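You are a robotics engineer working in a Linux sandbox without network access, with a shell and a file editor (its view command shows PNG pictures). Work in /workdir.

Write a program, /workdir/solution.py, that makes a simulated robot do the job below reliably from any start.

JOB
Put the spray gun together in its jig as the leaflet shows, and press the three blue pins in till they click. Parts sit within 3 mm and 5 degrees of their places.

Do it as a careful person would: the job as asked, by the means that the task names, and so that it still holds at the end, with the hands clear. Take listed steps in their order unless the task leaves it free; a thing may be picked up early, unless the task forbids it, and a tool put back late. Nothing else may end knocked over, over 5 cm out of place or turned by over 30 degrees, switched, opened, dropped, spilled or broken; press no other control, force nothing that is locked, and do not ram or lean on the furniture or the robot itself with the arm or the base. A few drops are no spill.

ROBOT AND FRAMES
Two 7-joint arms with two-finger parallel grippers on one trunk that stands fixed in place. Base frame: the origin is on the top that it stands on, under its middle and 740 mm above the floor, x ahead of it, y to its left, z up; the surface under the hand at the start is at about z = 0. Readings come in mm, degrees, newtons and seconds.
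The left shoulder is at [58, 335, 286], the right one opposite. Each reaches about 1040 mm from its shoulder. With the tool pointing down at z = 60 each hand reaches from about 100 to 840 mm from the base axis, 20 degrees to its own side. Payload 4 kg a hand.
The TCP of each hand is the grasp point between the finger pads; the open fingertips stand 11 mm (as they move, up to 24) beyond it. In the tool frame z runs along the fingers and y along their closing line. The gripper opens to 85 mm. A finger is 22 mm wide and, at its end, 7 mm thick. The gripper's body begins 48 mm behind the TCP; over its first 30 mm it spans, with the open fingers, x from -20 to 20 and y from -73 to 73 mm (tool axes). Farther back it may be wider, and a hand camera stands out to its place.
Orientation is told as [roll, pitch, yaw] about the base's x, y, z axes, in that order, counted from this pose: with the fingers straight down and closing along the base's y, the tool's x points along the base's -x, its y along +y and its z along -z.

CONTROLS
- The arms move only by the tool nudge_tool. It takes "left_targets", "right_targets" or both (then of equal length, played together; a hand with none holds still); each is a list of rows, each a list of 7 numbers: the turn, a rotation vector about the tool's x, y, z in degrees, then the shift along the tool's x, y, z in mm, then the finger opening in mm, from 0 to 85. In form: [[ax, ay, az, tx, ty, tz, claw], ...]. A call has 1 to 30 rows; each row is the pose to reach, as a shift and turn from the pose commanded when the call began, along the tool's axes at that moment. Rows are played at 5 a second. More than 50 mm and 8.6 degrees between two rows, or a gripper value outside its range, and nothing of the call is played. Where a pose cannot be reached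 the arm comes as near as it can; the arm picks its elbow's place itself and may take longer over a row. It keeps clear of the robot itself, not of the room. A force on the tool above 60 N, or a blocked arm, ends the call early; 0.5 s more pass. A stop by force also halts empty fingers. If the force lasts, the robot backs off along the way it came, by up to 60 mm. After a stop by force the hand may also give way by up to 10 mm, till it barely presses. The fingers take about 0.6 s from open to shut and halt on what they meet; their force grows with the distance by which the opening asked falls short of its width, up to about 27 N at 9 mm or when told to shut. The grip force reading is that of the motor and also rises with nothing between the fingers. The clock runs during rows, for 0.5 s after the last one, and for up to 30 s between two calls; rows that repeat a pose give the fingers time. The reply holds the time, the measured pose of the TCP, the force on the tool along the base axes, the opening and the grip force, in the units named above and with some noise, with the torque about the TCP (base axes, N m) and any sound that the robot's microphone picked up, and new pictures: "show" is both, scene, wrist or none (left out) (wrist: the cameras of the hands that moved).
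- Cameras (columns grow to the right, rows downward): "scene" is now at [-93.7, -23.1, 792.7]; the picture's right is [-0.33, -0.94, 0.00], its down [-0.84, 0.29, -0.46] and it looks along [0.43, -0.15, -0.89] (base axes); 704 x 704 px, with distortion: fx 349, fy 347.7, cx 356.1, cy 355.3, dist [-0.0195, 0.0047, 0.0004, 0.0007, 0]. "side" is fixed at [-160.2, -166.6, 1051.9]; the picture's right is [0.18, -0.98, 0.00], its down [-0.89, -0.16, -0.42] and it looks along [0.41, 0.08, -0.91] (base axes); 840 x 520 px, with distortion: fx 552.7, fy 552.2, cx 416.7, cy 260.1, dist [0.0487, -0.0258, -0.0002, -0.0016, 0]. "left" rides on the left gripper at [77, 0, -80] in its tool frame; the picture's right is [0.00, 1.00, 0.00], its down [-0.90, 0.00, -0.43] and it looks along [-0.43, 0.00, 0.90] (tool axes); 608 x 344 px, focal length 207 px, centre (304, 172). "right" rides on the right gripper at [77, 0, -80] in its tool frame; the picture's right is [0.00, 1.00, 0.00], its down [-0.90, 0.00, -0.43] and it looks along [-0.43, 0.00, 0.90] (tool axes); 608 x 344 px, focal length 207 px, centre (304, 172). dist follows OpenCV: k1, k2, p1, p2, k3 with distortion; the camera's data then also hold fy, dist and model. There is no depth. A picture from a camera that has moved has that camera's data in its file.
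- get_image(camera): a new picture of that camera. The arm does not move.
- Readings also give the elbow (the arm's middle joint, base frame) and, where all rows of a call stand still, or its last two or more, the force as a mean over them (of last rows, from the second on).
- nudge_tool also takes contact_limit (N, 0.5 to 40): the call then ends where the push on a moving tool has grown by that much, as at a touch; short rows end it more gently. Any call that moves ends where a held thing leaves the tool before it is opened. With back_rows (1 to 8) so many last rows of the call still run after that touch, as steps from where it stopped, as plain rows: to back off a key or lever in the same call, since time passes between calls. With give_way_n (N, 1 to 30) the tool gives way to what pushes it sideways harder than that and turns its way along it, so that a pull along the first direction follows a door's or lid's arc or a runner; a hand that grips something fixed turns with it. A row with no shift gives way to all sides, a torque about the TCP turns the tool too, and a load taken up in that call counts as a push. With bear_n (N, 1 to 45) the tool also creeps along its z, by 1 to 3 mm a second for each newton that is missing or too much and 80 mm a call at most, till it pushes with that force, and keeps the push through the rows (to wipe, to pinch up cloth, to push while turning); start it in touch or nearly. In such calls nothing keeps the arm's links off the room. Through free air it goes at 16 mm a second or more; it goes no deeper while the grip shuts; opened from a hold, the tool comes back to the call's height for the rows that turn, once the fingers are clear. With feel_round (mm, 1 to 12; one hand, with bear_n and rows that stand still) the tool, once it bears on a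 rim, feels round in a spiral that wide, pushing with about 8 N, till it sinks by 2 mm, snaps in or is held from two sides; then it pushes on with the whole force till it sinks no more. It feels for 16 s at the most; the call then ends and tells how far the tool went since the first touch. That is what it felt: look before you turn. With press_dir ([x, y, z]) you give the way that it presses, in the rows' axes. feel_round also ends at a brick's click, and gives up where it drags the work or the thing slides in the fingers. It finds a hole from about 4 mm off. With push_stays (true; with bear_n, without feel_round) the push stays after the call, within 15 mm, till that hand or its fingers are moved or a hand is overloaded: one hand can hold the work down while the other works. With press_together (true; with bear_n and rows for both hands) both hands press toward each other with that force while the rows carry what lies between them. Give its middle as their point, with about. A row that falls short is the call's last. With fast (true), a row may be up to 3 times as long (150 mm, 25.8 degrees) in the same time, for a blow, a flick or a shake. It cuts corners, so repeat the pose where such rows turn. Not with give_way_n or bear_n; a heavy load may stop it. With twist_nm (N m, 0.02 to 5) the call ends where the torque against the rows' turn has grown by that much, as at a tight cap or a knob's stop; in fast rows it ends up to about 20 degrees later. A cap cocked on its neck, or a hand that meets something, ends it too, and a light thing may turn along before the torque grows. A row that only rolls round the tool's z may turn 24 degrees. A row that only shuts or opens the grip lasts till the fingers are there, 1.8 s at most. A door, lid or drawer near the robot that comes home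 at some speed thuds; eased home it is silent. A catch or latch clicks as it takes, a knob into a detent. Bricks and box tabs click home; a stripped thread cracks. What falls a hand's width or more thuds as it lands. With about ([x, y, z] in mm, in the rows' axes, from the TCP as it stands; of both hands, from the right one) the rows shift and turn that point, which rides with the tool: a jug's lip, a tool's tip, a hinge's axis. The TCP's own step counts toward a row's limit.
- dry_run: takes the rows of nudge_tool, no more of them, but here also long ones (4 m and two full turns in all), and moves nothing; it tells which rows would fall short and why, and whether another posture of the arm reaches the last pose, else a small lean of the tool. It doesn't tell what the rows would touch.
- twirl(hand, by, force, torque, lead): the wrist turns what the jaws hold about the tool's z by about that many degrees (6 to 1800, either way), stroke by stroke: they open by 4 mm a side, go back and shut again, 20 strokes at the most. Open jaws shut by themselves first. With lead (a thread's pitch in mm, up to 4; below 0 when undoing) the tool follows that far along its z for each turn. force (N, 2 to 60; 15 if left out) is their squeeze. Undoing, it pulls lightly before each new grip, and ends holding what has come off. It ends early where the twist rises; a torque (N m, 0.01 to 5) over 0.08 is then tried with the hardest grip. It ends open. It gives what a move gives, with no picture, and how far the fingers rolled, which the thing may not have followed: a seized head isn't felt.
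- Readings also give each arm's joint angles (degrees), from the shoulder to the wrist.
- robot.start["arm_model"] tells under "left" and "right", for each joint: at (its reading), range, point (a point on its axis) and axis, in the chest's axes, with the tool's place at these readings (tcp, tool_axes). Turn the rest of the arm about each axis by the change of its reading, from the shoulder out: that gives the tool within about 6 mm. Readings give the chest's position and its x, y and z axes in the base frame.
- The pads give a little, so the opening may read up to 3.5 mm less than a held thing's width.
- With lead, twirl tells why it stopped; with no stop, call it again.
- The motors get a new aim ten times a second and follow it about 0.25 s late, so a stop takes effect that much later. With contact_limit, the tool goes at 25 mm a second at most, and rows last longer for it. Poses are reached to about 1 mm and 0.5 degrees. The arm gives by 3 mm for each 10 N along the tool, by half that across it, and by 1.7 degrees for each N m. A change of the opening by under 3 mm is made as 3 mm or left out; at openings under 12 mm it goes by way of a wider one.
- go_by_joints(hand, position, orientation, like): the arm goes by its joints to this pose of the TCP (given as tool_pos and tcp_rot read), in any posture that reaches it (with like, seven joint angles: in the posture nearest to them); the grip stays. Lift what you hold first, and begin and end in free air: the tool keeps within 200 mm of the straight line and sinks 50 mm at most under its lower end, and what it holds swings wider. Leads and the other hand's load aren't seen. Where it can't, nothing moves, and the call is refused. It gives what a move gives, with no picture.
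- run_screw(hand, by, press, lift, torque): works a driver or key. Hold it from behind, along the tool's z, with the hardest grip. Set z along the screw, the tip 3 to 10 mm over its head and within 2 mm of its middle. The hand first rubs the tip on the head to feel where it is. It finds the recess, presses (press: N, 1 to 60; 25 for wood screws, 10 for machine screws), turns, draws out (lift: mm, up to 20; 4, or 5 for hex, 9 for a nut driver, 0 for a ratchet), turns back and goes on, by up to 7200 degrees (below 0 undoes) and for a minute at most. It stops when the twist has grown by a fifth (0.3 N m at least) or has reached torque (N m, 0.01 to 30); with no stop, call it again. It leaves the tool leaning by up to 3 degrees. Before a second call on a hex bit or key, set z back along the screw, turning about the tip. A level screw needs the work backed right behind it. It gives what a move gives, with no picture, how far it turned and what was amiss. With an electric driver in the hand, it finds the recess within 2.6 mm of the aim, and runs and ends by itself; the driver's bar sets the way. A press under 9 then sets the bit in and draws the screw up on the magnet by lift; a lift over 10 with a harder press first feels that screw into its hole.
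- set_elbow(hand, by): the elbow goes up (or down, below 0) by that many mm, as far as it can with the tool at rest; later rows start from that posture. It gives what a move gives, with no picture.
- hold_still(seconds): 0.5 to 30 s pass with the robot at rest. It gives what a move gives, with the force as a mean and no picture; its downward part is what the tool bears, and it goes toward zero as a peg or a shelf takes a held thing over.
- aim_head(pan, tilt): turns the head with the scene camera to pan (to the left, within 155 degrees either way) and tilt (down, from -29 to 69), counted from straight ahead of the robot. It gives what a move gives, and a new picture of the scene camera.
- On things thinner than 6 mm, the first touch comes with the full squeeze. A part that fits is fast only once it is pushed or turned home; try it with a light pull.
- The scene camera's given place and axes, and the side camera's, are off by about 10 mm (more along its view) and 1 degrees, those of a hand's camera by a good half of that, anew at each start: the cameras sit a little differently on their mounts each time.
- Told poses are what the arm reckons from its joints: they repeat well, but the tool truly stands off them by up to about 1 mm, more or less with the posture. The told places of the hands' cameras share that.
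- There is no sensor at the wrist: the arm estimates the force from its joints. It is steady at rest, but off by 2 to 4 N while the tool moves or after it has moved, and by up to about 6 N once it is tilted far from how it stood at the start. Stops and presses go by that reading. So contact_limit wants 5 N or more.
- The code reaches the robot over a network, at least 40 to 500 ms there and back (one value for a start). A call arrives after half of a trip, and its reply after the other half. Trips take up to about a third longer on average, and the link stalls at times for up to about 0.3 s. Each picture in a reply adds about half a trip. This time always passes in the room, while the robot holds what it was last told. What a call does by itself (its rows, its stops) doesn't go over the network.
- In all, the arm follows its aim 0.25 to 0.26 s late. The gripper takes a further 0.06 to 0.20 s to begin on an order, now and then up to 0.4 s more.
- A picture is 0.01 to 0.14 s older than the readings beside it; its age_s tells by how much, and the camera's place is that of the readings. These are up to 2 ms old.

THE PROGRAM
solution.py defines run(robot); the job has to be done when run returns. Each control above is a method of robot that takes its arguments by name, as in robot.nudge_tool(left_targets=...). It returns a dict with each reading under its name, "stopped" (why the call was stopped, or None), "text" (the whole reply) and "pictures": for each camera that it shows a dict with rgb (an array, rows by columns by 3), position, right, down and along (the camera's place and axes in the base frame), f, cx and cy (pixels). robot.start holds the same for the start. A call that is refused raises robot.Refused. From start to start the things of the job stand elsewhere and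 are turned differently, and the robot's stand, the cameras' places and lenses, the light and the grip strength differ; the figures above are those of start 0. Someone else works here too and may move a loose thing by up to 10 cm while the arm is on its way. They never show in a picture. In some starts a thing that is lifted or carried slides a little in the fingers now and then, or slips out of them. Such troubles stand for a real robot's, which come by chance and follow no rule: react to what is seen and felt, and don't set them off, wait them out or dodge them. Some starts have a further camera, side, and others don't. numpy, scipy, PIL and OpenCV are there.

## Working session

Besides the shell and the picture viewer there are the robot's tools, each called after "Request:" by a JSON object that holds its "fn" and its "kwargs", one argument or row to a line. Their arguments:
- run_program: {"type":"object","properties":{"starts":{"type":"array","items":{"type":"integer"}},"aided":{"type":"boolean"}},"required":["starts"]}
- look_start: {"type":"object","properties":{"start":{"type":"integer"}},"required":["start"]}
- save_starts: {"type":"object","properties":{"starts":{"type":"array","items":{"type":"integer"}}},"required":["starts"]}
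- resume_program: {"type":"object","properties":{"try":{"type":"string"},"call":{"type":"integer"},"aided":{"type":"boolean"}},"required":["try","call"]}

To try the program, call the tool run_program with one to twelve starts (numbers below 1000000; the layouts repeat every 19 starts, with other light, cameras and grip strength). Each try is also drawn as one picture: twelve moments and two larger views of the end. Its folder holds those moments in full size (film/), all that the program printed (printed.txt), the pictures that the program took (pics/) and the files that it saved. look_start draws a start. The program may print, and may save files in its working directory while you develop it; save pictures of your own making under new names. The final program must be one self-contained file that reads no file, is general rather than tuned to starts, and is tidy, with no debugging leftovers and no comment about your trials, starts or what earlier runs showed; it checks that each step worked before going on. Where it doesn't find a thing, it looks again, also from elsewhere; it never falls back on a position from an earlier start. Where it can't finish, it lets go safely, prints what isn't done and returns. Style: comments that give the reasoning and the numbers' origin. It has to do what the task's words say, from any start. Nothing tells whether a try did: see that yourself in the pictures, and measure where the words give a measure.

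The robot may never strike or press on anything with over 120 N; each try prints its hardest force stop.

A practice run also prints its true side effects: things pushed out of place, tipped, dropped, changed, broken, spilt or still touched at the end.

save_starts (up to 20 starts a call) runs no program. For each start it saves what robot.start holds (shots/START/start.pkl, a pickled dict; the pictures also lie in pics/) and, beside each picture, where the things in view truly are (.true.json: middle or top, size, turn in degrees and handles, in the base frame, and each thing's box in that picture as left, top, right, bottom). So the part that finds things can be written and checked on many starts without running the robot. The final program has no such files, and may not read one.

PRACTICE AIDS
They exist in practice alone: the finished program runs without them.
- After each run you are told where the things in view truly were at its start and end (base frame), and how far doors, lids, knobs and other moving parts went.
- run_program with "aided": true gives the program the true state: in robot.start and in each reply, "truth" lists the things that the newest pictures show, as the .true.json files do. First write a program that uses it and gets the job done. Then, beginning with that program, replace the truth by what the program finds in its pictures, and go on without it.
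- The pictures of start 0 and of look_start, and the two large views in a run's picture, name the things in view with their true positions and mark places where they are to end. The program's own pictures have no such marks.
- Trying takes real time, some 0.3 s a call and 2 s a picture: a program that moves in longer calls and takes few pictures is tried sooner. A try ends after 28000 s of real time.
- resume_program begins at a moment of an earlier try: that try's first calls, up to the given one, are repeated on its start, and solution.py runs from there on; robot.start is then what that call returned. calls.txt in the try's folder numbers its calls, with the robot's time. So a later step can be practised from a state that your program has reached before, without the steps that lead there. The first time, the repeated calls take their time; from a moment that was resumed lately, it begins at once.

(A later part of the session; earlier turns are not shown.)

```bash
cd /workdir; cat src/d_body.py src/e_room.py src/f_arm.py
```

```text
# ----------------------------------------------------------------------------
# The robot's body: the gripper's shape, and the arm's kinematics.
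# ----------------------------------------------------------------------------

LENS = frame((77, 0, -80), (0, -25.5, 0)) @ flat(0, 0, 90)  # the hand camera, as it is told
# Balls (x, y, z, radius) round the stand's foot, its bracket and its pole, which leans back.
STAND = np.array([(0, 0, 20, 45), (35, 0, 75, 34)]
                 + [(-0.25 * z, 0, 70 + z, 26) for z in range(0, 560, 25)], float)


def tip_beyond(opening):
    """How far the fingertips stand beyond the TCP: from 11 mm open to 24 mm shut."""
    return 24 - 13 * (max(opening, 0) / 85) ** 2.3


def fingers(opening):
    """The pads (22 x 7 x 37.5 mm) and the links behind them, in the tool frame."""
    half, tip = max(opening, 0) / 2, tip_beyond(opening)
    pieces = []
    for side in (1, -1):
        pieces.append(box((-11, 11), side * (half + np.array([0, 7])), (tip - 37.5, tip)))
        pieces.append(box((-10, 10), side * (half + np.array([3, 12])), (tip - 37.5, tip - 9)))
        pieces.append(np.vstack([
            box((-14, 14), side * (half + np.array([0, 15])), (tip - 37.5,)),
            box((-20, 20), side * np.array([0, min(half + 52, 73)]), (-78,)),
            box((-20, 20), side * np.array([half / 2, min(half + 45, 73)]), (-48,))]))
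    return Shape(pieces)


@functools.lru_cache
def hand_points(opening):
    """Points on the skin of the fingers, the gripper's body and the camera, in the tool frame."""
    def cage(xs, ys, zs, step):
        axes = [np.linspace(a, b, int(abs(b - a) / step) + 2) for a, b in (xs, ys, zs)]
        return box(*axes)

    half, tip = opening / 2, tip_beyond(opening)
    points = [cage((45, 95), (-50, 50), (-110, -70), 22), cage((-32, 32), (-32, 32), (-85, -85), 22)]
    for side in (1, -1):
        points.append(cage((-11, 11), side * (half + np.array([0, 7])), (tip, tip), 4))
        points.append(cage((-11, 11), side * (half + np.array([0, 7])), (tip - 30, tip - 10), 12))
        points.append(cage((-14, 14), [side * (half + 15)] * 2, [tip - 37.5] * 2, 15))
        points.append(cage((-20, 20), (0, side * min(half + 48, 73)), (-78, -48), 31))
    return np.unique(np.vstack(points), axis=0)


def balls_shape(balls):
    """Rows of (x, y, z, radius) as a Shape."""
    rays = box(*[(-1, 0, 1)] * 3)
    return Shape([ball[:3] + ball[3] * unit(rays) for ball in balls])


class Chain:
    """An arm as a ball joint, an elbow and a ball joint; good to about 10 mm.

    Its seven joints turn about z, y, z, y, z, y, z; the signs are those of arm_model's axes.
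    """

    SIGNS = {"left": [-1, 1, 1, 1, 1, 1, 1], "right": [1, 1, -1, 1, -1, 1, -1]}
    SWIVELS = np.radians(np.arange(-80, 81, 10))  # of the elbow, from its highest place

    def __init__(self, start, side):
        model = start["arm_model"][side]
        points = np.array(model["point"] + [model["tcp"]]) + start["chest position"]
        self.shoulder = np.array([*points[0, :2], points[1, 2]])
        self.links = np.linalg.norm(np.diff(points[1::2], axis=0), axis=1)
        self.low, self.high = np.array(model["range"]).T
        self.signs = np.array(self.SIGNS[side])
        self.column = np.array([(*self.shoulder[:2], z, 52) for z in range(20, 300, 45)])

    def forward(self, joints):
        """For rows of joint angles: the tool's poses, and balls round the moving links."""
        angles = np.atleast_2d(joints) * self.signs
        upper = Rotation.from_euler("ZYZ", angles[:, :3], degrees=True)
        lower = upper * Rotation.from_euler("Y", angles[:, 3:4], degrees=True)
        hand = lower * Rotation.from_euler("ZYZ", angles[:, 4:] + [0, 0, 180], degrees=True)
        at, balls = np.tile(self.shoulder, (len(angles), 1)), []
        # Balls stand so far along each link; the last 110 mm are the gripper's.
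        for link, length, spots, radius in zip(
                (upper, lower, hand), self.links,
                (np.arange(0, 1, 0.125), np.arange(0, 1, 0.15), np.arange(0, 0.65, 0.16)),
                (52, 48, 42)):
            step = link.apply(UP) * length
            balls += [np.c_[at + share * step, np.full(len(at), radius)] for share in spots]
            at = at + step
        poses = np.tile(np.eye(4), (len(at), 1, 1))
        poses[:, :3, :3], poses[:, :3, 3] = hand.as_matrix(), at
        return poses, np.stack(balls, 1)

    def postures(self, pose):
        """The joint angles that give this pose, for each swivel; none if it is too far."""
        upper, lower, hand = self.links
        span = pose[:3, 3] - hand * pose[:3, 2] - self.shoulder
        length = np.linalg.norm(span)
        bend = (length ** 2 - upper ** 2 - lower ** 2) / (2 * upper * lower)
        if abs(bend) >= 1:
            return np.zeros((0, 7))
        along = span / length
        above = unit(UP - along * along[2])
        foot = (upper ** 2 - lower ** 2 + length ** 2) / (2 * length)
        elbows = foot * along + np.sqrt(upper ** 2 - foot ** 2) * (
            np.outer(np.cos(self.SWIVELS), above)
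            + np.outer(np.sin(self.SWIVELS), np.cross(along, above)))
        hinge = unit(np.cross(elbows, span))
        first, second = (np.stack([np.cross(hinge, z), hinge, z], 2)
                         for z in (unit(elbows), unit(span - elbows)))

        def euler(m):
            return [np.arctan2(m[:, 1, 2], m[:, 0, 2]), np.arccos(np.clip(m[:, 2, 2], -1, 1)),
                    np.arctan2(m[:, 2, 1], -m[:, 2, 0])]

        wrist = second.transpose(0, 2, 1) @ (pose[:3, :3] * [-1, -1, 1])
        angles = [*euler(first), np.full(len(elbows), np.arccos(bend)), *euler(wrist)]
        return np.degrees(angles).T * self.signs

    def body(self, joints):
        """Balls round the whole arm, with its gripper and camera."""
        (pose,), (balls,) = self.forward(joints)
        hand = np.array([(0, 35, -60, 45), (0, -35, -60, 45), (0, 35, -10, 35), (0, -35, -10, 35),
                         (65, 25, -95, 40), (65, -25, -95, 40)], float)
        return np.vstack([self.column, balls, np.c_[carry(pose, hand[:, :3]), hand[:, 3]]])


# ----------------------------------------------------------------------------
# What is in the way: a map of the bench, and heights over it.
# ----------------------------------------------------------------------------

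LOOSE = 22.0  # no loose part is higher; one may have been put anywhere
CASTING = 60.0  # the height of the pump's manifold, which belongs to another job
CELL = 2.0
CORNER = np.array([-220.0, -860.0])  # the map spans both arms' reach
GRID = box(np.arange(CORNER[0], 1100, CELL), np.arange(CORNER[1], 860, CELL), (0,))
GRID = GRID.reshape(660, 860, 3)


def cells(points, size=CELL):
    """The map's rows and columns under these points."""
    index = np.round((np.asarray(points)[..., :2] - CORNER) / size).astype(int)
    last = np.array(GRID.shape[:2]) * CELL // size - 1
    return tuple(np.moveaxis(np.clip(index, 0, last.astype(int)), -1, 0))


def footprint(shape, pose, margin):
    """The cells under the shape's convex hull, and within margin of it."""
    covered = np.zeros(GRID.shape[:2], np.uint8)
    hull = cv2.convexHull(np.int32(np.stack(cells(carry(pose, shape.corners))[::-1], 1)))
    cv2.fillConvexPoly(covered, hull, 1)
    cv2.polylines(covered, [hull], True, 1, 1 + int(2 * margin / CELL))
    return covered > 0


def distance_to(chosen):
    return CELL * cv2.distanceTransform(np.uint8(~chosen), cv2.DIST_L2, 5)


class Bench:
    """Which cells have been seen, which were green when last seen, and which ever were.

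    A picture also shows as taken the cells that lie behind a thing.  So only cells that
    were never green can hold something tall; on the others a loose part may lie.
    """

    def __init__(self):
        self.seen, self.bare, self.low = np.zeros((3, *GRID.shape[:2]), bool)

    def take_in(self, view, radius=np.inf, without=None):
        """Enter a picture, within radius of its camera; without masks a thing to leave out."""
        green = view.colours["bench"]
        if without is not None:
            green = np.maximum(green, without)
        near = np.linalg.norm(GRID[..., :2] - view.eye[:2], axis=2) < radius
        window = np.ix_(near.any(1), near.any(0))
        pixels, seen = view.seen(GRID[window])
        bare = cv2.medianBlur(np.uint8(sample(green, pixels) > 0.5), 3) > 0
        # The robot's mask is rough: what isn't green just beside it may be the robot too.
        seen &= near[window] & (bare | (sample(cv2.dilate(view.hidden, np.ones((41, 41))), pixels) == 0))
        self.bare[window] = np.where(seen, bare, self.bare[window])
        self.low[window] |= seen & bare
        self.seen[window] |= seen

    def heights(self, jig, slabs):
        """The greatest likely height of each cell; slabs holds (shape, pose, height).

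        A thing is taken to be as high as a loose part at its edge, and to rise from there
        by 2.1 in 1, as a leaflet on its stand does, to a little above the leaflet's 265 mm.
        What is over 100 mm wide rises from its front edge alone: a leaflet's sides are
        sheer.  What is narrower, but wider than a loose part's 34 mm, is a casting with
        sheer sides and lugs.  Cells never seen take after the nearest seen one.  A wall
        may stand where the bench ends behind the jig.
        """
        low = morph(self.low, cv2.MORPH_OPEN, 7) > 0  # a print has green specks
        for shape, pose, _ in slabs:
            low |= footprint(shape, pose, 24)
        inward = distance_to(low)
        tall = distance_to(morph(self.seen & ~self.low & ~low, cv2.MORPH_OPEN, 5) > 0) < inward
        wide = cv2.morphologyEx(np.uint8(tall), cv2.MORPH_OPEN, np.ones((51, 51)))
        run, depth = wide.copy(), np.zeros_like(inward)
        for step in range(4, 128, 4):
            shift = np.c_[np.eye(2), step / CELL * jig[1::-1, 1]]
            run &= cv2.warpAffine(wide, shift, wide.shape[::-1], flags=cv2.INTER_NEAREST)
            depth += 4 * run
        heights = np.where(tall, np.minimum(LOOSE + 2.1 * np.maximum(inward, depth), 280), 0)
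        bulky = (morph(tall, cv2.MORPH_OPEN, 17) > 0) & (distance_to(wide > 0) > 60)
        least = np.where(distance_to(bulky) < 40, CASTING, LOOSE)
        heights = np.where(self.bare, 0, np.maximum(heights, least * self.seen))
        for shape, pose, height in slabs:
            heights[footprint(shape, pose, 0)] = height
        across, behind = np.moveaxis((GRID[..., :2] - jig[:2, 3]) @ jig[:2, :2], -1, 0)
        heights[behind > np.quantile(behind[low & (abs(across) < 700)], 0.995)] = 2000
        return np.float32(np.where(tall & self.bare, cv2.dilate(heights, np.ones((9, 9))), heights))


class Room:
    """Heights over the bench, and balls round the parts of the robot that stand still."""

    def __init__(self, heights, balls, floor):
        heights, self.balls = np.maximum(heights, np.float32(floor)), balls
        self.close = cv2.dilate(heights, np.ones((3, 3)))
        self.wide = cv2.dilate(heights, np.ones((13, 13)))
        self.wide[self.wide > 0] += 8
        # The lowest place for the middle of a link 55 mm in radius, on a 10 mm grid.
        square = 55.0 ** 2 - ((10 * np.mgrid[-5:6, -5:6]) ** 2).sum(0)
        self.under_links = ndimage.grey_dilation(
            self.close[::5, ::5], footprint=square > 0, structure=np.sqrt(np.abs(square)))

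    def off_robot(self, points):
        gaps = cdist(points[..., :3].reshape(-1, 3), self.balls[:, :3]) - self.balls[:, 3]
        return gaps.min(1).reshape(points.shape[:-1])

    def rub(self, points):
        """About the number of points inside things, plus a little for those near them.

        A loose part may be brushed aside; points that meet anything higher count fivefold.
        """
        where, z, off = cells(points), points[..., 2], self.off_robot(points)
        inside, near = ((np.clip(np.maximum(heights[where] - z, margin - off), 0, 6)
                         * np.where(z > 30, 5, 1)).sum(-1) / 6
                        for heights, margin in ((self.close, 4), (self.wide, 16)))
        return inside + 0.01 * near

    def headroom(self, balls):
        """The least clearance in each row of balls."""
        return np.minimum(balls[..., 2] - self.under_links[cells(balls, 10)],
                          self.off_robot(balls) - balls[..., 3] - 8).min(-1)


# ----------------------------------------------------------------------------
# Moving an arm.
# ----------------------------------------------------------------------------


class Mishap(Exception):
    """A step didn't go as meant; it can be tried again."""


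class Refusal(Mishap):
    """The robot didn't take an order, or couldn't follow it to the end."""


def tool_pose(place, yaw, lean=0.0):
    """The tool pointing down, its camera toward yaw; lean tips the fingers toward that side."""
    return flat(*place[:2], yaw + 180, place[2]) @ frame(turn=(0, lean, 0)) @ DOWN


def heading_and_lean(pose):
    """The tool's turn, split into a turn about the upright and a tilt before it."""
    x, y, z, w = Rotation.from_matrix((pose @ DOWN)[:3, :3]).as_quat()
    heading = np.degrees(2 * np.arctan2(z, w))
    return heading, turn_of(flat(0, 0, -heading) @ pose @ DOWN)


class Arm:
    """One arm with its hand and camera."""

    def __init__(self, station, side):
        self.station, self.side = station, side
        self.chain = Chain(station.reply, side)
        self.aim, self.opening = self.pose, 85.0  # as last commanded
        self.mount = None  # the camera's true place in its told one, once it is measured
        self.load = None  # (shape, pose in the tool frame) of what the hand holds

    def reading(self, name):
        return np.array(self.station.reply[f"{self.side}_{name}"], float)

    @property
    def pose(self):
        turn = Rotation.from_euler("xyz", self.reading("tcp_rot"), degrees=True)
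        return frame(self.reading("tool_pos"), turn.as_rotvec(degrees=True)) @ DOWN

    @property
    def joints(self):
        return self.reading("joint angles")

    @property
    def gap(self):
        return float(self.reading("finger_gap"))

    def skin(self):
        """Points round the hand and its load, in the tool frame."""
        points = hand_points(5 * round(self.gap / 5))
        if self.load:
            shape, held = self.load
            points = np.vstack([points, carry(held, shape.corners[::3])])
        return points

    def strain(self, joints, room):
        """A cost for each posture: near a joint's end, a singular point or an obstacle."""
        if not len(joints):
            return np.zeros(0)
        slack = np.minimum(joints - self.chain.low, self.chain.high - joints)
        slack[:, 3] = np.minimum(slack[:, 3] + 3, joints[:, 3] - 18)  # a straight elbow is weak
        balls = self.chain.forward(joints)[1]
        headroom = room.headroom(balls[:, 3:])  # the first three balls are the shoulder's own
        sunk = (self.chain.shoulder[2] + self.chain.links[0] - balls[:, 8, 2]) / 200
        cost = ((np.maximum(22 - slack, 0) / 9) ** 2).sum(1) + sunk ** 2
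        cost += (np.maximum(18 - np.abs(joints[:, [1, 5]]), 0) / 12).sum(1) ** 2
        cost += np.maximum(25 - headroom, 0) / 12
        return np.where((slack.min(1) > 5) & (headroom > 0), cost, np.inf)

    def cost(self, pose, room, points, above=0):
        """How bad the best way is to stand in this pose; points are the hand's skin.

        What is lower than the level above doesn't count as an obstacle.
        """
        rub = room.rub(np.maximum(carry(pose, points), (-np.inf, -np.inf, above)))
        if rub > 20:
            return np.inf
        return 2 * rub + self.strain(self.chain.postures(pose), room).min(initial=np.inf)

    def paths(self, goal, room):
        """Rows of poses from here to the goal, the low and straight ones first.

        The others bend round the shoulder, or away from what stands behind the jig.  The
        tool turns the short way, or as the joints would take it, or the long way.
        """
        start, shoulder = self.pose, complex(*self.chain.shoulder[:2])
        (heading, lean), (last_heading, last_lean) = map(heading_and_lean, (start, goal))
        a, b = (complex(*pose[:2, 3]) - shoulder for pose in (start, goal))
        back = complex(*self.station.jig[:2, 1])
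        ways = [lambda t: a + (b - a) * t, lambda t: a * (b / a) ** t,
                lambda t: a + (b - a) * t - 90 * np.sqrt(4 * t * (1 - t)) * back]

        def shares(angle):
            return np.linspace(0, 1, int(max(abs(b - a) / 45, angle / 18, 2)) + 2)

        def turning(turn):
            return np.array([flat(0, 0, heading + t * turn) @ frame(turn=lean + t * (last_lean - lean)) @ DOWN
                             for t in shares(max(abs(turn), np.linalg.norm(last_lean - lean)))])

        short = (last_heading - heading + 180) % 360 - 180
        rows = [(turning(turn), way) for turn in (short, short - np.copysign(360, short)) for way in ways]
        ends = self.chain.postures(goal)
        if len(ends):
            change = ends - self.joints
            change = change[np.argmin(self.strain(ends, room) + abs(change).max(1) / 100)]
            swung = self.chain.forward(self.joints + np.outer(shares(abs(change).max()), change))[0]
            rows[3:3] = [(swung, ways[0]), (swung, None)]
        for rise, (row, way) in itertools.product((0, 50, 130, 240), rows):
            row, t = row.copy(), np.linspace(0, 1, len(row))
            if way:
                row[:, 0, 3], row[:, 1, 3] = (shoulder + way(t)).real, (shoulder + way(t)).imag
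            row[:, 2, 3] = start[2, 3] + t * (goal[2, 3] - start[2, 3]) + rise
            steps = np.linspace(0, rise, 1 + round(rise / 48))
            yield np.array([shifted(start, z * UP) for z in steps] + list(row[1:-1])
                           + [shifted(goal, z * UP) for z in steps[::-1]])

    def thread(self, poses, room):
        """The cheapest unbroken row of postures through the poses (Viterbi), and its cost."""
        layers, choices, total = [self.joints[None]], [], np.zeros(1)
        for k, pose in enumerate(poses[1:], 2):
            postures = self.chain.postures(pose)
            if not len(postures):
                return None, np.inf
            jump = np.abs(postures[:, None] - layers[-1]).max(2)
            step = total + (jump / 40) ** 2 + np.where(jump > 60, 60, 0)
            weight = 2.0 if k == len(poses) else 0.15  # the hand works at the end
            total = step.min(1) + weight * self.strain(postures, room)
            layers.append(postures)
            choices.append(step.argmin(1))
        picks = [total.argmin()]
        for choice in choices[::-1]:
            picks.insert(0, choice[picks[0]])
        return [layer[k] for layer, k in zip(layers, picks)], total.min()

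    def swing(self, posture, room, rubs):
        """Whether the straight way to the posture is as free as a planned one with these rubs."""
        first = self.joints
        shares = np.linspace(0, 1, 4 + int(np.abs(posture - first).max() / 5))[:, None]
        poses, balls = self.chain.forward(first + shares * (posture - first))
        poses[:, :3, 3] += (1 - shares) * (self.pose[:3, 3] - poses[0, :3, 3])
        places = poses[:, :3, 3]
        ends = places[[0, -1], 2]
        # go_by_joints would make a detour of its own for a wide or a deep swing, and a
        # load is kept low so that it can't fall far.
        stray = np.linalg.norm(places - places[0] - shares * (places[-1] - places[0]), axis=1)
        if (stray.max() > 130 or places[:, 2].min() < ends.min() - 25
                or (self.load and places[:, 2].max() > ends.max() + 25)
                or room.headroom(balls[1:, 3:]).min() < -15):
            return False
        skin = self.skin()
        own = np.array([room.rub(carry(pose, skin)) for pose in poses])
        return own.max() < rubs.max() + 0.1 and own.mean() < rubs.mean() + 0.03

    def hop(self, pose, posture):
        """One move by the joints; tells whether the robot took the order."""
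        turn = Rotation.from_matrix((pose @ DOWN)[:3, :3])
        try:
            self.station.call("go_by_joints", hand=self.side, position=pose[:3, 3].tolist(),
                              orientation=turn.as_euler("xyz", degrees=True).tolist(),
                              like=posture.tolist())
        except Refusal:
            return False
        self.arrive(pose)
        self.check(pose, 8)
        return True

    def route(self, goal, room):
        """The best of the paths: its poses, its postures, and how much the hand rubs in each."""
        skin, routes = self.skin(), []
        for order, poses in enumerate(self.paths(goal, room)):
            rubs = np.array([room.rub(carry(pose, skin)) for pose in poses])
            extra = rubs.max() - max(rubs[0], rubs[-1]) + rubs[1:-1].mean()
            postures, cost = self.thread(poses, room) if extra < 3 + rubs[0] else (None, np.inf)
            if cost < np.inf:
                routes.append((cost + 40 * extra + 0.4 * order, poses, postures, rubs))
                if cost < 25 and extra < 0.05:
                    break
        if not routes:
            raise Mishap("the arm finds no free way")
        return min(routes, key=lambda route: route[0])[1:]

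    def follow(self, room, poses, postures, rubs):
        """Go along a route, in as few joint moves as keep clear of the room."""
        here = 0
        while here < len(poses) - 1:
            for k in range(len(poses) - 1, here, -1):
                if ((k == here + 1 or self.swing(postures[k], room, rubs[here:k + 1]))
                        and self.hop(poses[k], postures[k])):
                    break
            else:
                self.glide(poses[k])
            here = k

    def travel(self, goal):
        """Go through free air to the goal; where the arm gets stuck, it plans once more."""
        room = self.station.room(self, LOOSE)
        try:
            self.follow(room, *self.route(goal, room))
        except Refusal:
            self.follow(room, *self.route(goal, room))

    def check(self, goal, within):
        if self.station.reply["stopped"]:
            raise Mishap(self.station.reply["stopped"].split(";")[0])
        if apart(self.pose, goal)[0] > within:
            raise Refusal("a move fell short")

    def nudge(self, *legs, **options):
        """Go along straight legs, each (goal, opening, mm a row); tells what stopped the move."""
        rows, last = [], self.aim
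        for goal, opening, stride in legs:
            step = inverse(last) @ goal
            distance, angle = apart(last, goal)
            for share in np.linspace(0, 1, int(max(distance / stride, angle / 6)) + 2)[1:]:
                row = inverse(self.aim) @ last @ frame(share * step[:3, 3], share * turn_of(step))
                rows.append([*turn_of(row).tolist(), *row[:3, 3].tolist(), float(np.clip(opening, 0, 85))])
            last, self.opening = goal, opening
        reply = self.station.call("nudge_tool", **{self.side + "_targets": rows + rows[-1:]}, **options)
        self.arrive(last)
        return reply["stopped"]

    def arrive(self, goal):
        """Rows count from the commanded pose: the goal, unless the arm ended elsewhere."""
        missed = self.station.reply["stopped"] or apart(self.pose, goal)[0] > 3
        self.aim = self.pose if missed else goal

    def glide(self, goal, opening=None, stride=25):
        """A short straight move that should meet nothing."""
        self.nudge((goal, self.opening if opening is None else opening, stride))
        self.check(goal, 4)

    def set_fingers(self, opening):
        self.nudge((self.aim, opening, 1))
```

```bash
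cd /workdir; cat src/h_station.py src/i_find.py
```

```text
# ----------------------------------------------------------------------------
# The workplace: looking, and what is known of it.
# ----------------------------------------------------------------------------

JIG = Shape([box((-107, 107), (-103, 103), (0, TOP))])
HEAD_AIMS = [(0, 60), (-40, 55), (40, 55), (0, 35)]  # pan, tilt


class Station:
    """The robot, the last reply from it, and what its cameras have shown."""

    def __init__(self, robot):
        self.robot, self.reply = robot, robot.start
        self.gains = {name: colour_gains(robot.start["pictures"][name])
                      for name in ("scene", "left", "right")}
        self.arms = [Arm(self, "right"), Arm(self, "left")]
        self.bench = Bench()
        self.scene_mount = np.eye(4)
        self.plate = None  # the pose of the jig's plate, which is bolted down
        self.jig = None  # that of the gun's frame on it, as the last picture showed it
        self.fitted = {}  # part: its pose in the jig's frame, for the parts that are in place
        self.slabs = {}  # shape: (pose, height) of the wide low things that are known
        self.overviews = []  # pictures of much of the bench, the newest first
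        self.heights = None
        self.parked = set()

    @property
    def case(self):
        return GUN if COVER_PART in self.fitted else SHELL

    def call(self, control, **arguments):
        """Give an order.  A reply leaves out the readings that can't have changed."""
        try:
            self.reply = {**self.reply, "heard": None, **getattr(self.robot, control)(**arguments)}
        except self.robot.Refused as why:
            raise Refusal(f"{control} was refused: {why}") from None
        return self.reply

    def room(self, arm, floor=0):
        """The obstacles for this arm; the other one counts unless it is yet to be parked."""
        if self.heights is None:
            slabs = [(shape, *rest) for shape, rest in self.slabs.items()]
            self.heights = self.bench.heights(self.jig, slabs + [(JIG, self.jig, TOP)])
        balls = [STAND + [0, 0, 0, 6]] + [
            other.chain.column if other is arm or self.parked == {arm} else other.chain.body(other.joints)
            for other in self.arms]
        return Room(self.heights, np.vstack(balls), floor)

    def jig_distance(self, spot):
        """How far outside the jig's plate the spot is."""
        return (np.abs(carry(inverse(self.jig), spot)[:2]) - PLATE.corners.max(0)[:2]).max()

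    def take_in(self, view, **how):
        self.bench.take_in(view, **how)
        self.heights = None

    def note_slab(self, shape, pose, height):
        self.slabs[shape], self.heights = (pose, height), None

    def view(self, arm=None):
        """A new picture from the arm's camera or else the head's, with the robot masked."""
        name = arm.side if arm else "scene"
        picture = self.call("get_image", camera=name)["pictures"][name]
        # A hand camera's place is reckoned from the tool's, since it is the tool that is aimed.
        pose = (told_pose(picture) @ self.scene_mount if not arm
                else arm.pose @ LENS @ (np.eye(4) if arm.mount is None else arm.mount))
        view = View(picture, pose, self.gains[name])
        balls = np.vstack([STAND] + [other.chain.body(other.joints)[:None if other is not arm else 20]
                                     for other in self.arms])
        view.hidden = view.mask(balls_shape(balls + [0, 0, 0, 5]), np.eye(4))
        if arm:
            view.hidden |= view.mask(fingers(arm.gap), arm.pose, 2)
        return view

    def overview(self, pan, tilt):
        self.call("aim_head", pan=pan, tilt=tilt)
        view = self.view()
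        self.take_in(view)
        self.overviews.insert(0, view)
        return view

    def survey(self):
        """Find the jig with the head's camera, and map the bench."""
        for least, (pan, tilt) in itertools.product((0.48, 0.41), HEAD_AIMS):
            if self.search_jig(self.overview(pan, tilt), least):
                return
        raise Mishap("the jig isn't to be seen")

    def search_jig(self, view, least, wanted=lambda spot: True):
        """Look for the dark shell on its white plate; tells whether it scored well enough."""
        for score, pose in search(view, SHELL, np.eye(4), "white", wanted)[:1]:
            if score > least:
                x, _, _ = fit([(view, SHELL, lambda x: pose @ flat(*x), view.hidden)],
                              (8, 8, 4), (14, 10, 7, 4, 2.5, 2))
                self.jig = pose @ flat(*x)
                return True
        return False

    def see_jig(self, view, hidden=0):
        """Correct the jig's pose by a close picture, so that the arm's own error drops out.

        That error, up to 1 mm, shifts the plate and the shell alike; the shell has another
        1 mm of play.  The search for edges is short, for a shadow's edge may lie close by.
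        """
        hidden = view.hidden | hidden
        for part, place in self.fitted.items():
            if part is not COVER_PART:
                hidden |= view.mask(part.shape, self.jig @ place, 4)
        x, counts, shares = fit(
            [(view, PLATE, lambda x: self.plate @ flat(*x[:4]), hidden | view.mask(self.case, self.plate, 2)),
             (view, self.case, lambda x: self.plate @ flat(*x[:4]) @ flat(*x[4:]), hidden)],
            (1.5, 1.5, 0.7, 0.7, 0.5, 0.5, 0.3, 0.5), (4, 2.5, 2, 1.5))
        if np.dot(counts, shares) > max(60, sum(counts) / 2):
            self.jig = self.plate @ flat(*x[:4]) @ flat(*x[4:7])

    def park(self, arm):
        """Put the hand high up on its own side, as far out as the room allows."""
        room, outward = self.room(arm), np.sign(arm.chain.shoulder[1])
        options = []
        for bearing, turn in itertools.product(range(-20, 80, 10), (180, 90, -90)):
            spot = carry(flat(*arm.chain.shoulder[:2], outward * bearing), (330, 0, 340))
            pose = tool_pose(spot, outward * bearing + turn)
            options.append((arm.cost(pose, room, arm.skin()) - bearing / 25
                            + apart(pose, arm.pose)[1] / 200, pose))
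        arm.travel(min(options, key=lambda option: option[0])[1])
        self.parked.add(arm)

    def use(self, arm):
        """Clear the other arm away, and see that this one's camera is measured."""
        for other in self.arms:
            if other is not arm and other not in self.parked:
                self.park(other)
        self.parked.discard(arm)
        if arm.mount is None:
            self.calibrate(arm)

    def lookout(self, arm, spot, distance, room, unlike=(), aside=0):
        """The (cost, pose) from which the arm best looks at the spot, unlike some earlier poses.

        The spot is to show aside mm to the right of the picture's middle.
        """
        options = []
        for yaw, lean, far in itertools.product(range(0, 360, 30), range(-20, 60, 15), (1, 1.35)):
            pose = tool_pose((0, 0, 0), yaw, lean)
            lens = pose @ LENS
            sight = spot - np.outer(np.linspace(70 / distance, far, 12),
                                    lens[:3, :3] @ (aside, 0, distance))
            pose = shifted(pose, sight[-1] - lens[:3, 3])
            alike = sum(max(100 - apart(pose, other)[1], 0) / 12 for other in unlike)
            cost = (abs(lean - 25) / 12 + 5 * (far - 1) + apart(pose, arm.pose)[1] / 120 + alike
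                    + 2 * room.rub(sight))
            options.append((cost, pose))
        best = (np.inf, None)
        for cost, pose in sorted(options, key=lambda option: option[0]):
            if cost > best[0]:
                break
            cost += arm.cost(pose, room, hand_points(85))
            if cost < best[0]:
                best = (cost, pose)
        return best

    def look(self, arm, spot, distance, **how):
        """A picture of the spot from about this distance, with the fingers out of the way."""
        _, pose = self.lookout(arm, spot, distance, self.room(arm, LOOSE), **how)
        if pose is None:
            raise Mishap("the hand can't get to look there")
        arm.travel(pose)
        if arm.opening < 85:
            arm.set_fingers(85)
        return self.view(arm)

    def calibrate(self, arm):
        """Measure how the hand's camera sits on its mount, from four looks at the jig.

        Only one mount makes the jig stand still while the hand turns, tilts and shifts over it.
        """
        told, poses, views = self.jig, [], []
        first = self.plate is None
        for distance, aside in ((260, 0), (200, 90), (190, -90), (200, 0)):
            views.append(self.look(arm, self.jig[:3, 3], distance, unlike=poses, aside=aside))
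            poses.append(arm.pose)
            if first and len(views) == 1:
                self.search_jig(views[0], 0.4, lambda spot: self.jig_distance(spot) < 0)
        jig = shifted(self.jig, -self.jig[2, 3] * UP)

        def place(k, shape):
            # The unknowns: the mount, the plate, the shell's play on the plate, and the
            # arm's own error in each posture.
            def moved(x):
                error = x[12 + 6 * k:18 + 6 * k]
                true = views[k].pose @ frame(x[:3], x[3:6]) @ frame(error[:3], error[3:])
                return (views[k].pose @ inverse(true) @ jig @ flat(*x[6:9])
                        @ flat(*(shape is not PLATE) * x[9:12]))
            return moved

        x, counts, shares = fit([(view, shape, place(k, shape), view.hidden)
                                 for k, view in enumerate(views) for shape in (self.case, PLATE)],
                                [6] * 3 + [0.7] * 3 + [8, 8, 1.5] + [1, 1, 0.5]
                                + ([0.4] * 3 + [0.08] * 3) * 4, (16, 12, 9, 6, 4, 2.5, 2, 2))
        if np.average(shares, weights=counts) < 0.5:
            raise Mishap("the camera can't be measured against the jig")
        arm.mount, self.plate = frame(x[:3], x[3:6]), jig @ flat(*x[6:9])
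        self.jig = self.plate @ flat(*x[9:12])
        if first:
            # The head's camera is off by as much as it misplaced the jig.
            seen_from = self.overviews[0].pose
            self.scene_mount = inverse(seen_from) @ shifted(seen_from, (self.jig - told)[:3, 3])
            self.bench = Bench()
            for view in self.overviews:
                view.pose = view.pose @ self.scene_mount
                self.take_in(view)
        for view in views:
            view.pose = view.pose @ arm.mount
            self.take_in(view, radius=1.3 * view.eye[2])
        self.overviews += views


# ----------------------------------------------------------------------------
# Finding a part.
# ----------------------------------------------------------------------------

SURE = 0.45  # a true fit has over half of its outline on edges, a false one under a quarter
# How far a fit may stray (x, y, z and the turns about them), if the part lies flat and if not.
LEVEL, ASKEW = (4, 4, 0.2, 0.05, 0.05, 6), (4, 4, 5, 4, 4, 6)


def fit_part(part, view, place, sigma, hidden=0):
    """The part's fitted pose, and the share of its outline that lies on edges."""
    hidden = view.hidden | hidden
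    if part is VALVE_PART:
        hidden |= view.mask(PIPES, place(np.zeros(len(sigma))), 1)
    x, counts, shares = fit([(view, shape, place, hidden) for shape in part.edges], sigma,
                            (10,) * (part is VALVE_PART) + (7, 5, 3, 2, 2))
    return place(x), np.dot(counts, shares) / max(sum(counts), 20)


def fit_near(part, view, pose, sigma, hidden=0):
    middle = carry(pose, part.shape.middle)
    return fit_part(part, view, lambda x: about(middle, x[:3], x[3:]) @ pose, sigma, hidden)


def fit_blob(view, shape, pose, hidden=0, margin=5):
    """For a thing with no clean edge: match the middle and the long axis of its colour.

    That is taken within margin pixels.  Returns the pose, and how well the two patches
    then cover each other.
    """
    def moments(mask):
        points = view.on_plane(np.argwhere(mask)[:, ::-1], middle[2])
        (xx, xy), (_, yy) = np.cov(points[:, :2].T)
        return points.mean(0), np.degrees(np.arctan2(2 * xy, xx - yy)) / 2

    shown, middle = 1 - (view.hidden | hidden), carry(pose, shape.middle)
    for _ in range(4):
        own = view.mask(shape, pose) * shown
        blob = view.colours[shape.colour] * view.mask(shape, pose, margin) * shown
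        if min(own.sum(), blob.sum()) < 20:
            return pose, 0.0
        (spot, heading), (true_spot, true_heading) = moments(own), moments(blob)
        turn = 0 if abs(pose[2, 0]) > 0.7 else (true_heading - heading + 90) % 180 - 90
        pose = about(spot, true_spot - spot, turn * UP) @ pose
    own = view.mask(shape, pose) * shown
    return pose, (own * blob).sum() / np.maximum(own, blob).sum()


def coiled(view, pose):
    """How much of the light's change along a lying spring has the pitch of its turns (0 to 1)."""
    along = np.arange(-11.25, 11.25, 0.25)
    light = sample(view.rgb, view.project(carry(pose, box(along, (0,), (4.7,))))).mean(1)
    light = light - np.polyval(np.polyfit(along, light, 2), along)
    return abs(np.mean(light * np.exp(2j * np.pi * along / 3.75))) * np.sqrt(2) / (light.std() + 1)


def fit_pin(views, pose):
    """Fit a lying pin.  It is level, or tipped by 11 degrees onto its point, or propped.

    One picture hardly tells which; one from behind and one from the side do.
    """
    edge = np.array([9, 0, -5.75])  # of the head; it tips about this

    def place(x):
        return (frame(carry(pose, edge) + x[:3], (yaw_of(pose) + x[3]) * UP)
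                @ frame(turn=(0, 5.5 + x[4], 0)) @ frame(-edge))

    sigma = (4, 4, 0.2, 6, 3) if len(views) == 1 else (4, 4, 0.7, 6, 8)
    x, counts, shares = fit([(view, PIN, place, view.hidden) for view in views], sigma, (7, 5, 3, 2, 2))
    return place(x), np.dot(counts, shares) / max(sum(counts), 20)


def locate(part, views, pose):
    """The pose of a part that rests at about this one, and how well it fits the pictures."""
    view = views[-1]
    if part is SPRING_PART:
        pose, share = fit_blob(view, SPRING, pose)
        return pose, share if part.stands(pose) else min(share, coiled(view, pose))
    if part.shape is PIN and not part.stands(pose):
        return fit_pin(views, pose)
    level = fit_near(part, view, pose, LEVEL)
    if part.shape.size < 100:  # a small thing's tilt doesn't show
        return level
    # A wide thing that isn't on the bench itself is likely to be propped on something.
    propped = part.shape.size > 150 and pose[2, 3] > part.rests[0][2, 3] + 2
    askew = fit_near(part, view, pose, ASKEW)
    return askew if askew[1] > level[1] + (-0.05 if propped else 0.12) else level


class Finder:
    """Searches the pictures for parts, and takes more pictures where it has to."""

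    def __init__(self, station):
        self.station = station

    def ground(self, spot):
        """The height of what a small thing at this spot would lie on."""
        def within(corners, pose):
            local = carry(inverse(pose), spot)[:2]
            return cv2.pointPolygonTest(np.float32(corners[:, :2]), local.tolist(), False) >= 0

        station = self.station
        if within(OUTLINE, station.jig) and not within(WINDOW, station.jig):
            return TOP if station.case is GUN else 14.5 if within(POCKET, station.jig) else FLOOR
        for shape, (pose, height) in [(PLATE, (station.jig, 6)), *station.slabs.items()]:
            if within(cv2.convexHull(np.float32(shape.corners[:, :2]))[:, 0], pose):
                return height
        return 0

    def sightings(self, part, views):
        """Rough poses of the part on the bench, the likeliest first.

        The spring is a mere speck from afar, so the block that it is kept on stands for it.
        """
        shape, rest = (BLOCK, np.eye(4)) if part is SPRING_PART else (part.shape, part.rests[0])
        finds = [find for view in views for find in search(view, shape, rest)]
        for score, pose in sorted(finds, key=lambda find: -find[0])[:4]:
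            if score > 0.33 and self.station.jig_distance(carry(pose, shape.middle)) > 0:
                if shape is BLOCK:
                    self.station.note_slab(BLOCK, pose, 20)
                    pose = pose @ lying(20) @ part.rests[0]
                yield pose

    def forget(self, part, pose):
        """The part has been taken from this pose, so the old pictures no longer count there."""
        for view in self.station.overviews:
            margin = 2 + int(12 * view.f[0] / np.linalg.norm(view.eye - pose[:3, 3]))  # 12 mm
            view.hidden |= view.mask(part.shape, pose, margin)

    def spot(self, part, view, near, radius):
        """The part's pose in a close picture, or None if it isn't within radius of near."""
        station, long = self.station, part.shape.size > 100
        pins = [(station.jig @ place)[:3, 3] for done, place in station.fitted.items() if done.shape is PIN]

        def close(spot):
            return (np.linalg.norm((spot - near)[:2]) < radius + part.shape.size / 2
                    and all(np.linalg.norm((spot - pin)[:2]) > 14 for pin in pins))

        def bears(level, spot):
            """A long part lies on the bench or across the jig, a small one on what is under it."""
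            if long:
                return level == 0 or (level in (FLOOR, RIM, TOP)
                                      and station.jig_distance(spot) < part.shape.size / 3)
            return level == self.ground(spot)

        if part is SPRING_PART:
            for score, pose in search(view, BLOCK, np.eye(4), None, close)[:1]:
                if score > 0.5:
                    station.note_slab(BLOCK, pose, 20)
        finds = []
        for rest, level in itertools.product(part.rests, (0, 6, FLOOR, 14.5, RIM, TOP)):
            def wanted(spot):
                return close(spot) and bears(level, spot)

            # A thing on end is a mere dot from above: it counts only on the open bench.
            backdrop = "bench" if part.stands(rest) else None
            for score, pose in search(view, part.shape, lying(level) @ rest, backdrop, wanted)[:3]:
                middle = carry(pose, part.shape.middle)
                if score > 0.3 and wanted(middle):
                    pose, share = locate(part, [view], pose)
                    if share > SURE:
                        doubt = (np.linalg.norm(middle - near) + level * long) / 200
                        doubt += 0.15 * (rest is not part.rests[0])
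                        finds.append((score + share - doubt, pose))
        if not finds:
            return None
        pose = max(finds, key=lambda find: find[0])[1]
        station.take_in(view, radius=1.2 * view.eye[2], without=view.mask(part.shape, pose, 3))
        return pose

    def guesses(self, part, last):
        """Poses near which the part may be, in the order in which they are worth a look."""
        station = self.station
        if last is not None:
            yield last
        yield from self.sightings(part, station.overviews)
        for arm in station.arms:
            if arm not in station.parked:
                station.park(arm)
        for pan, tilt in HEAD_AIMS[:3]:
            yield from self.sightings(part, [station.overview(pan, tilt)])
        yield part.lying_at(station.jig[:3, 3])
        # At last the hands look over all of the bench, from the jig outward.
        spots = box(np.arange(50, 900, 190), np.arange(-700, 701, 200), (0,))
        for spot in sorted(spots, key=station.jig_distance):
            if distance_to(station.bench.bare)[cells(spot)] < 120:
                yield part.lying_at(spot)
```

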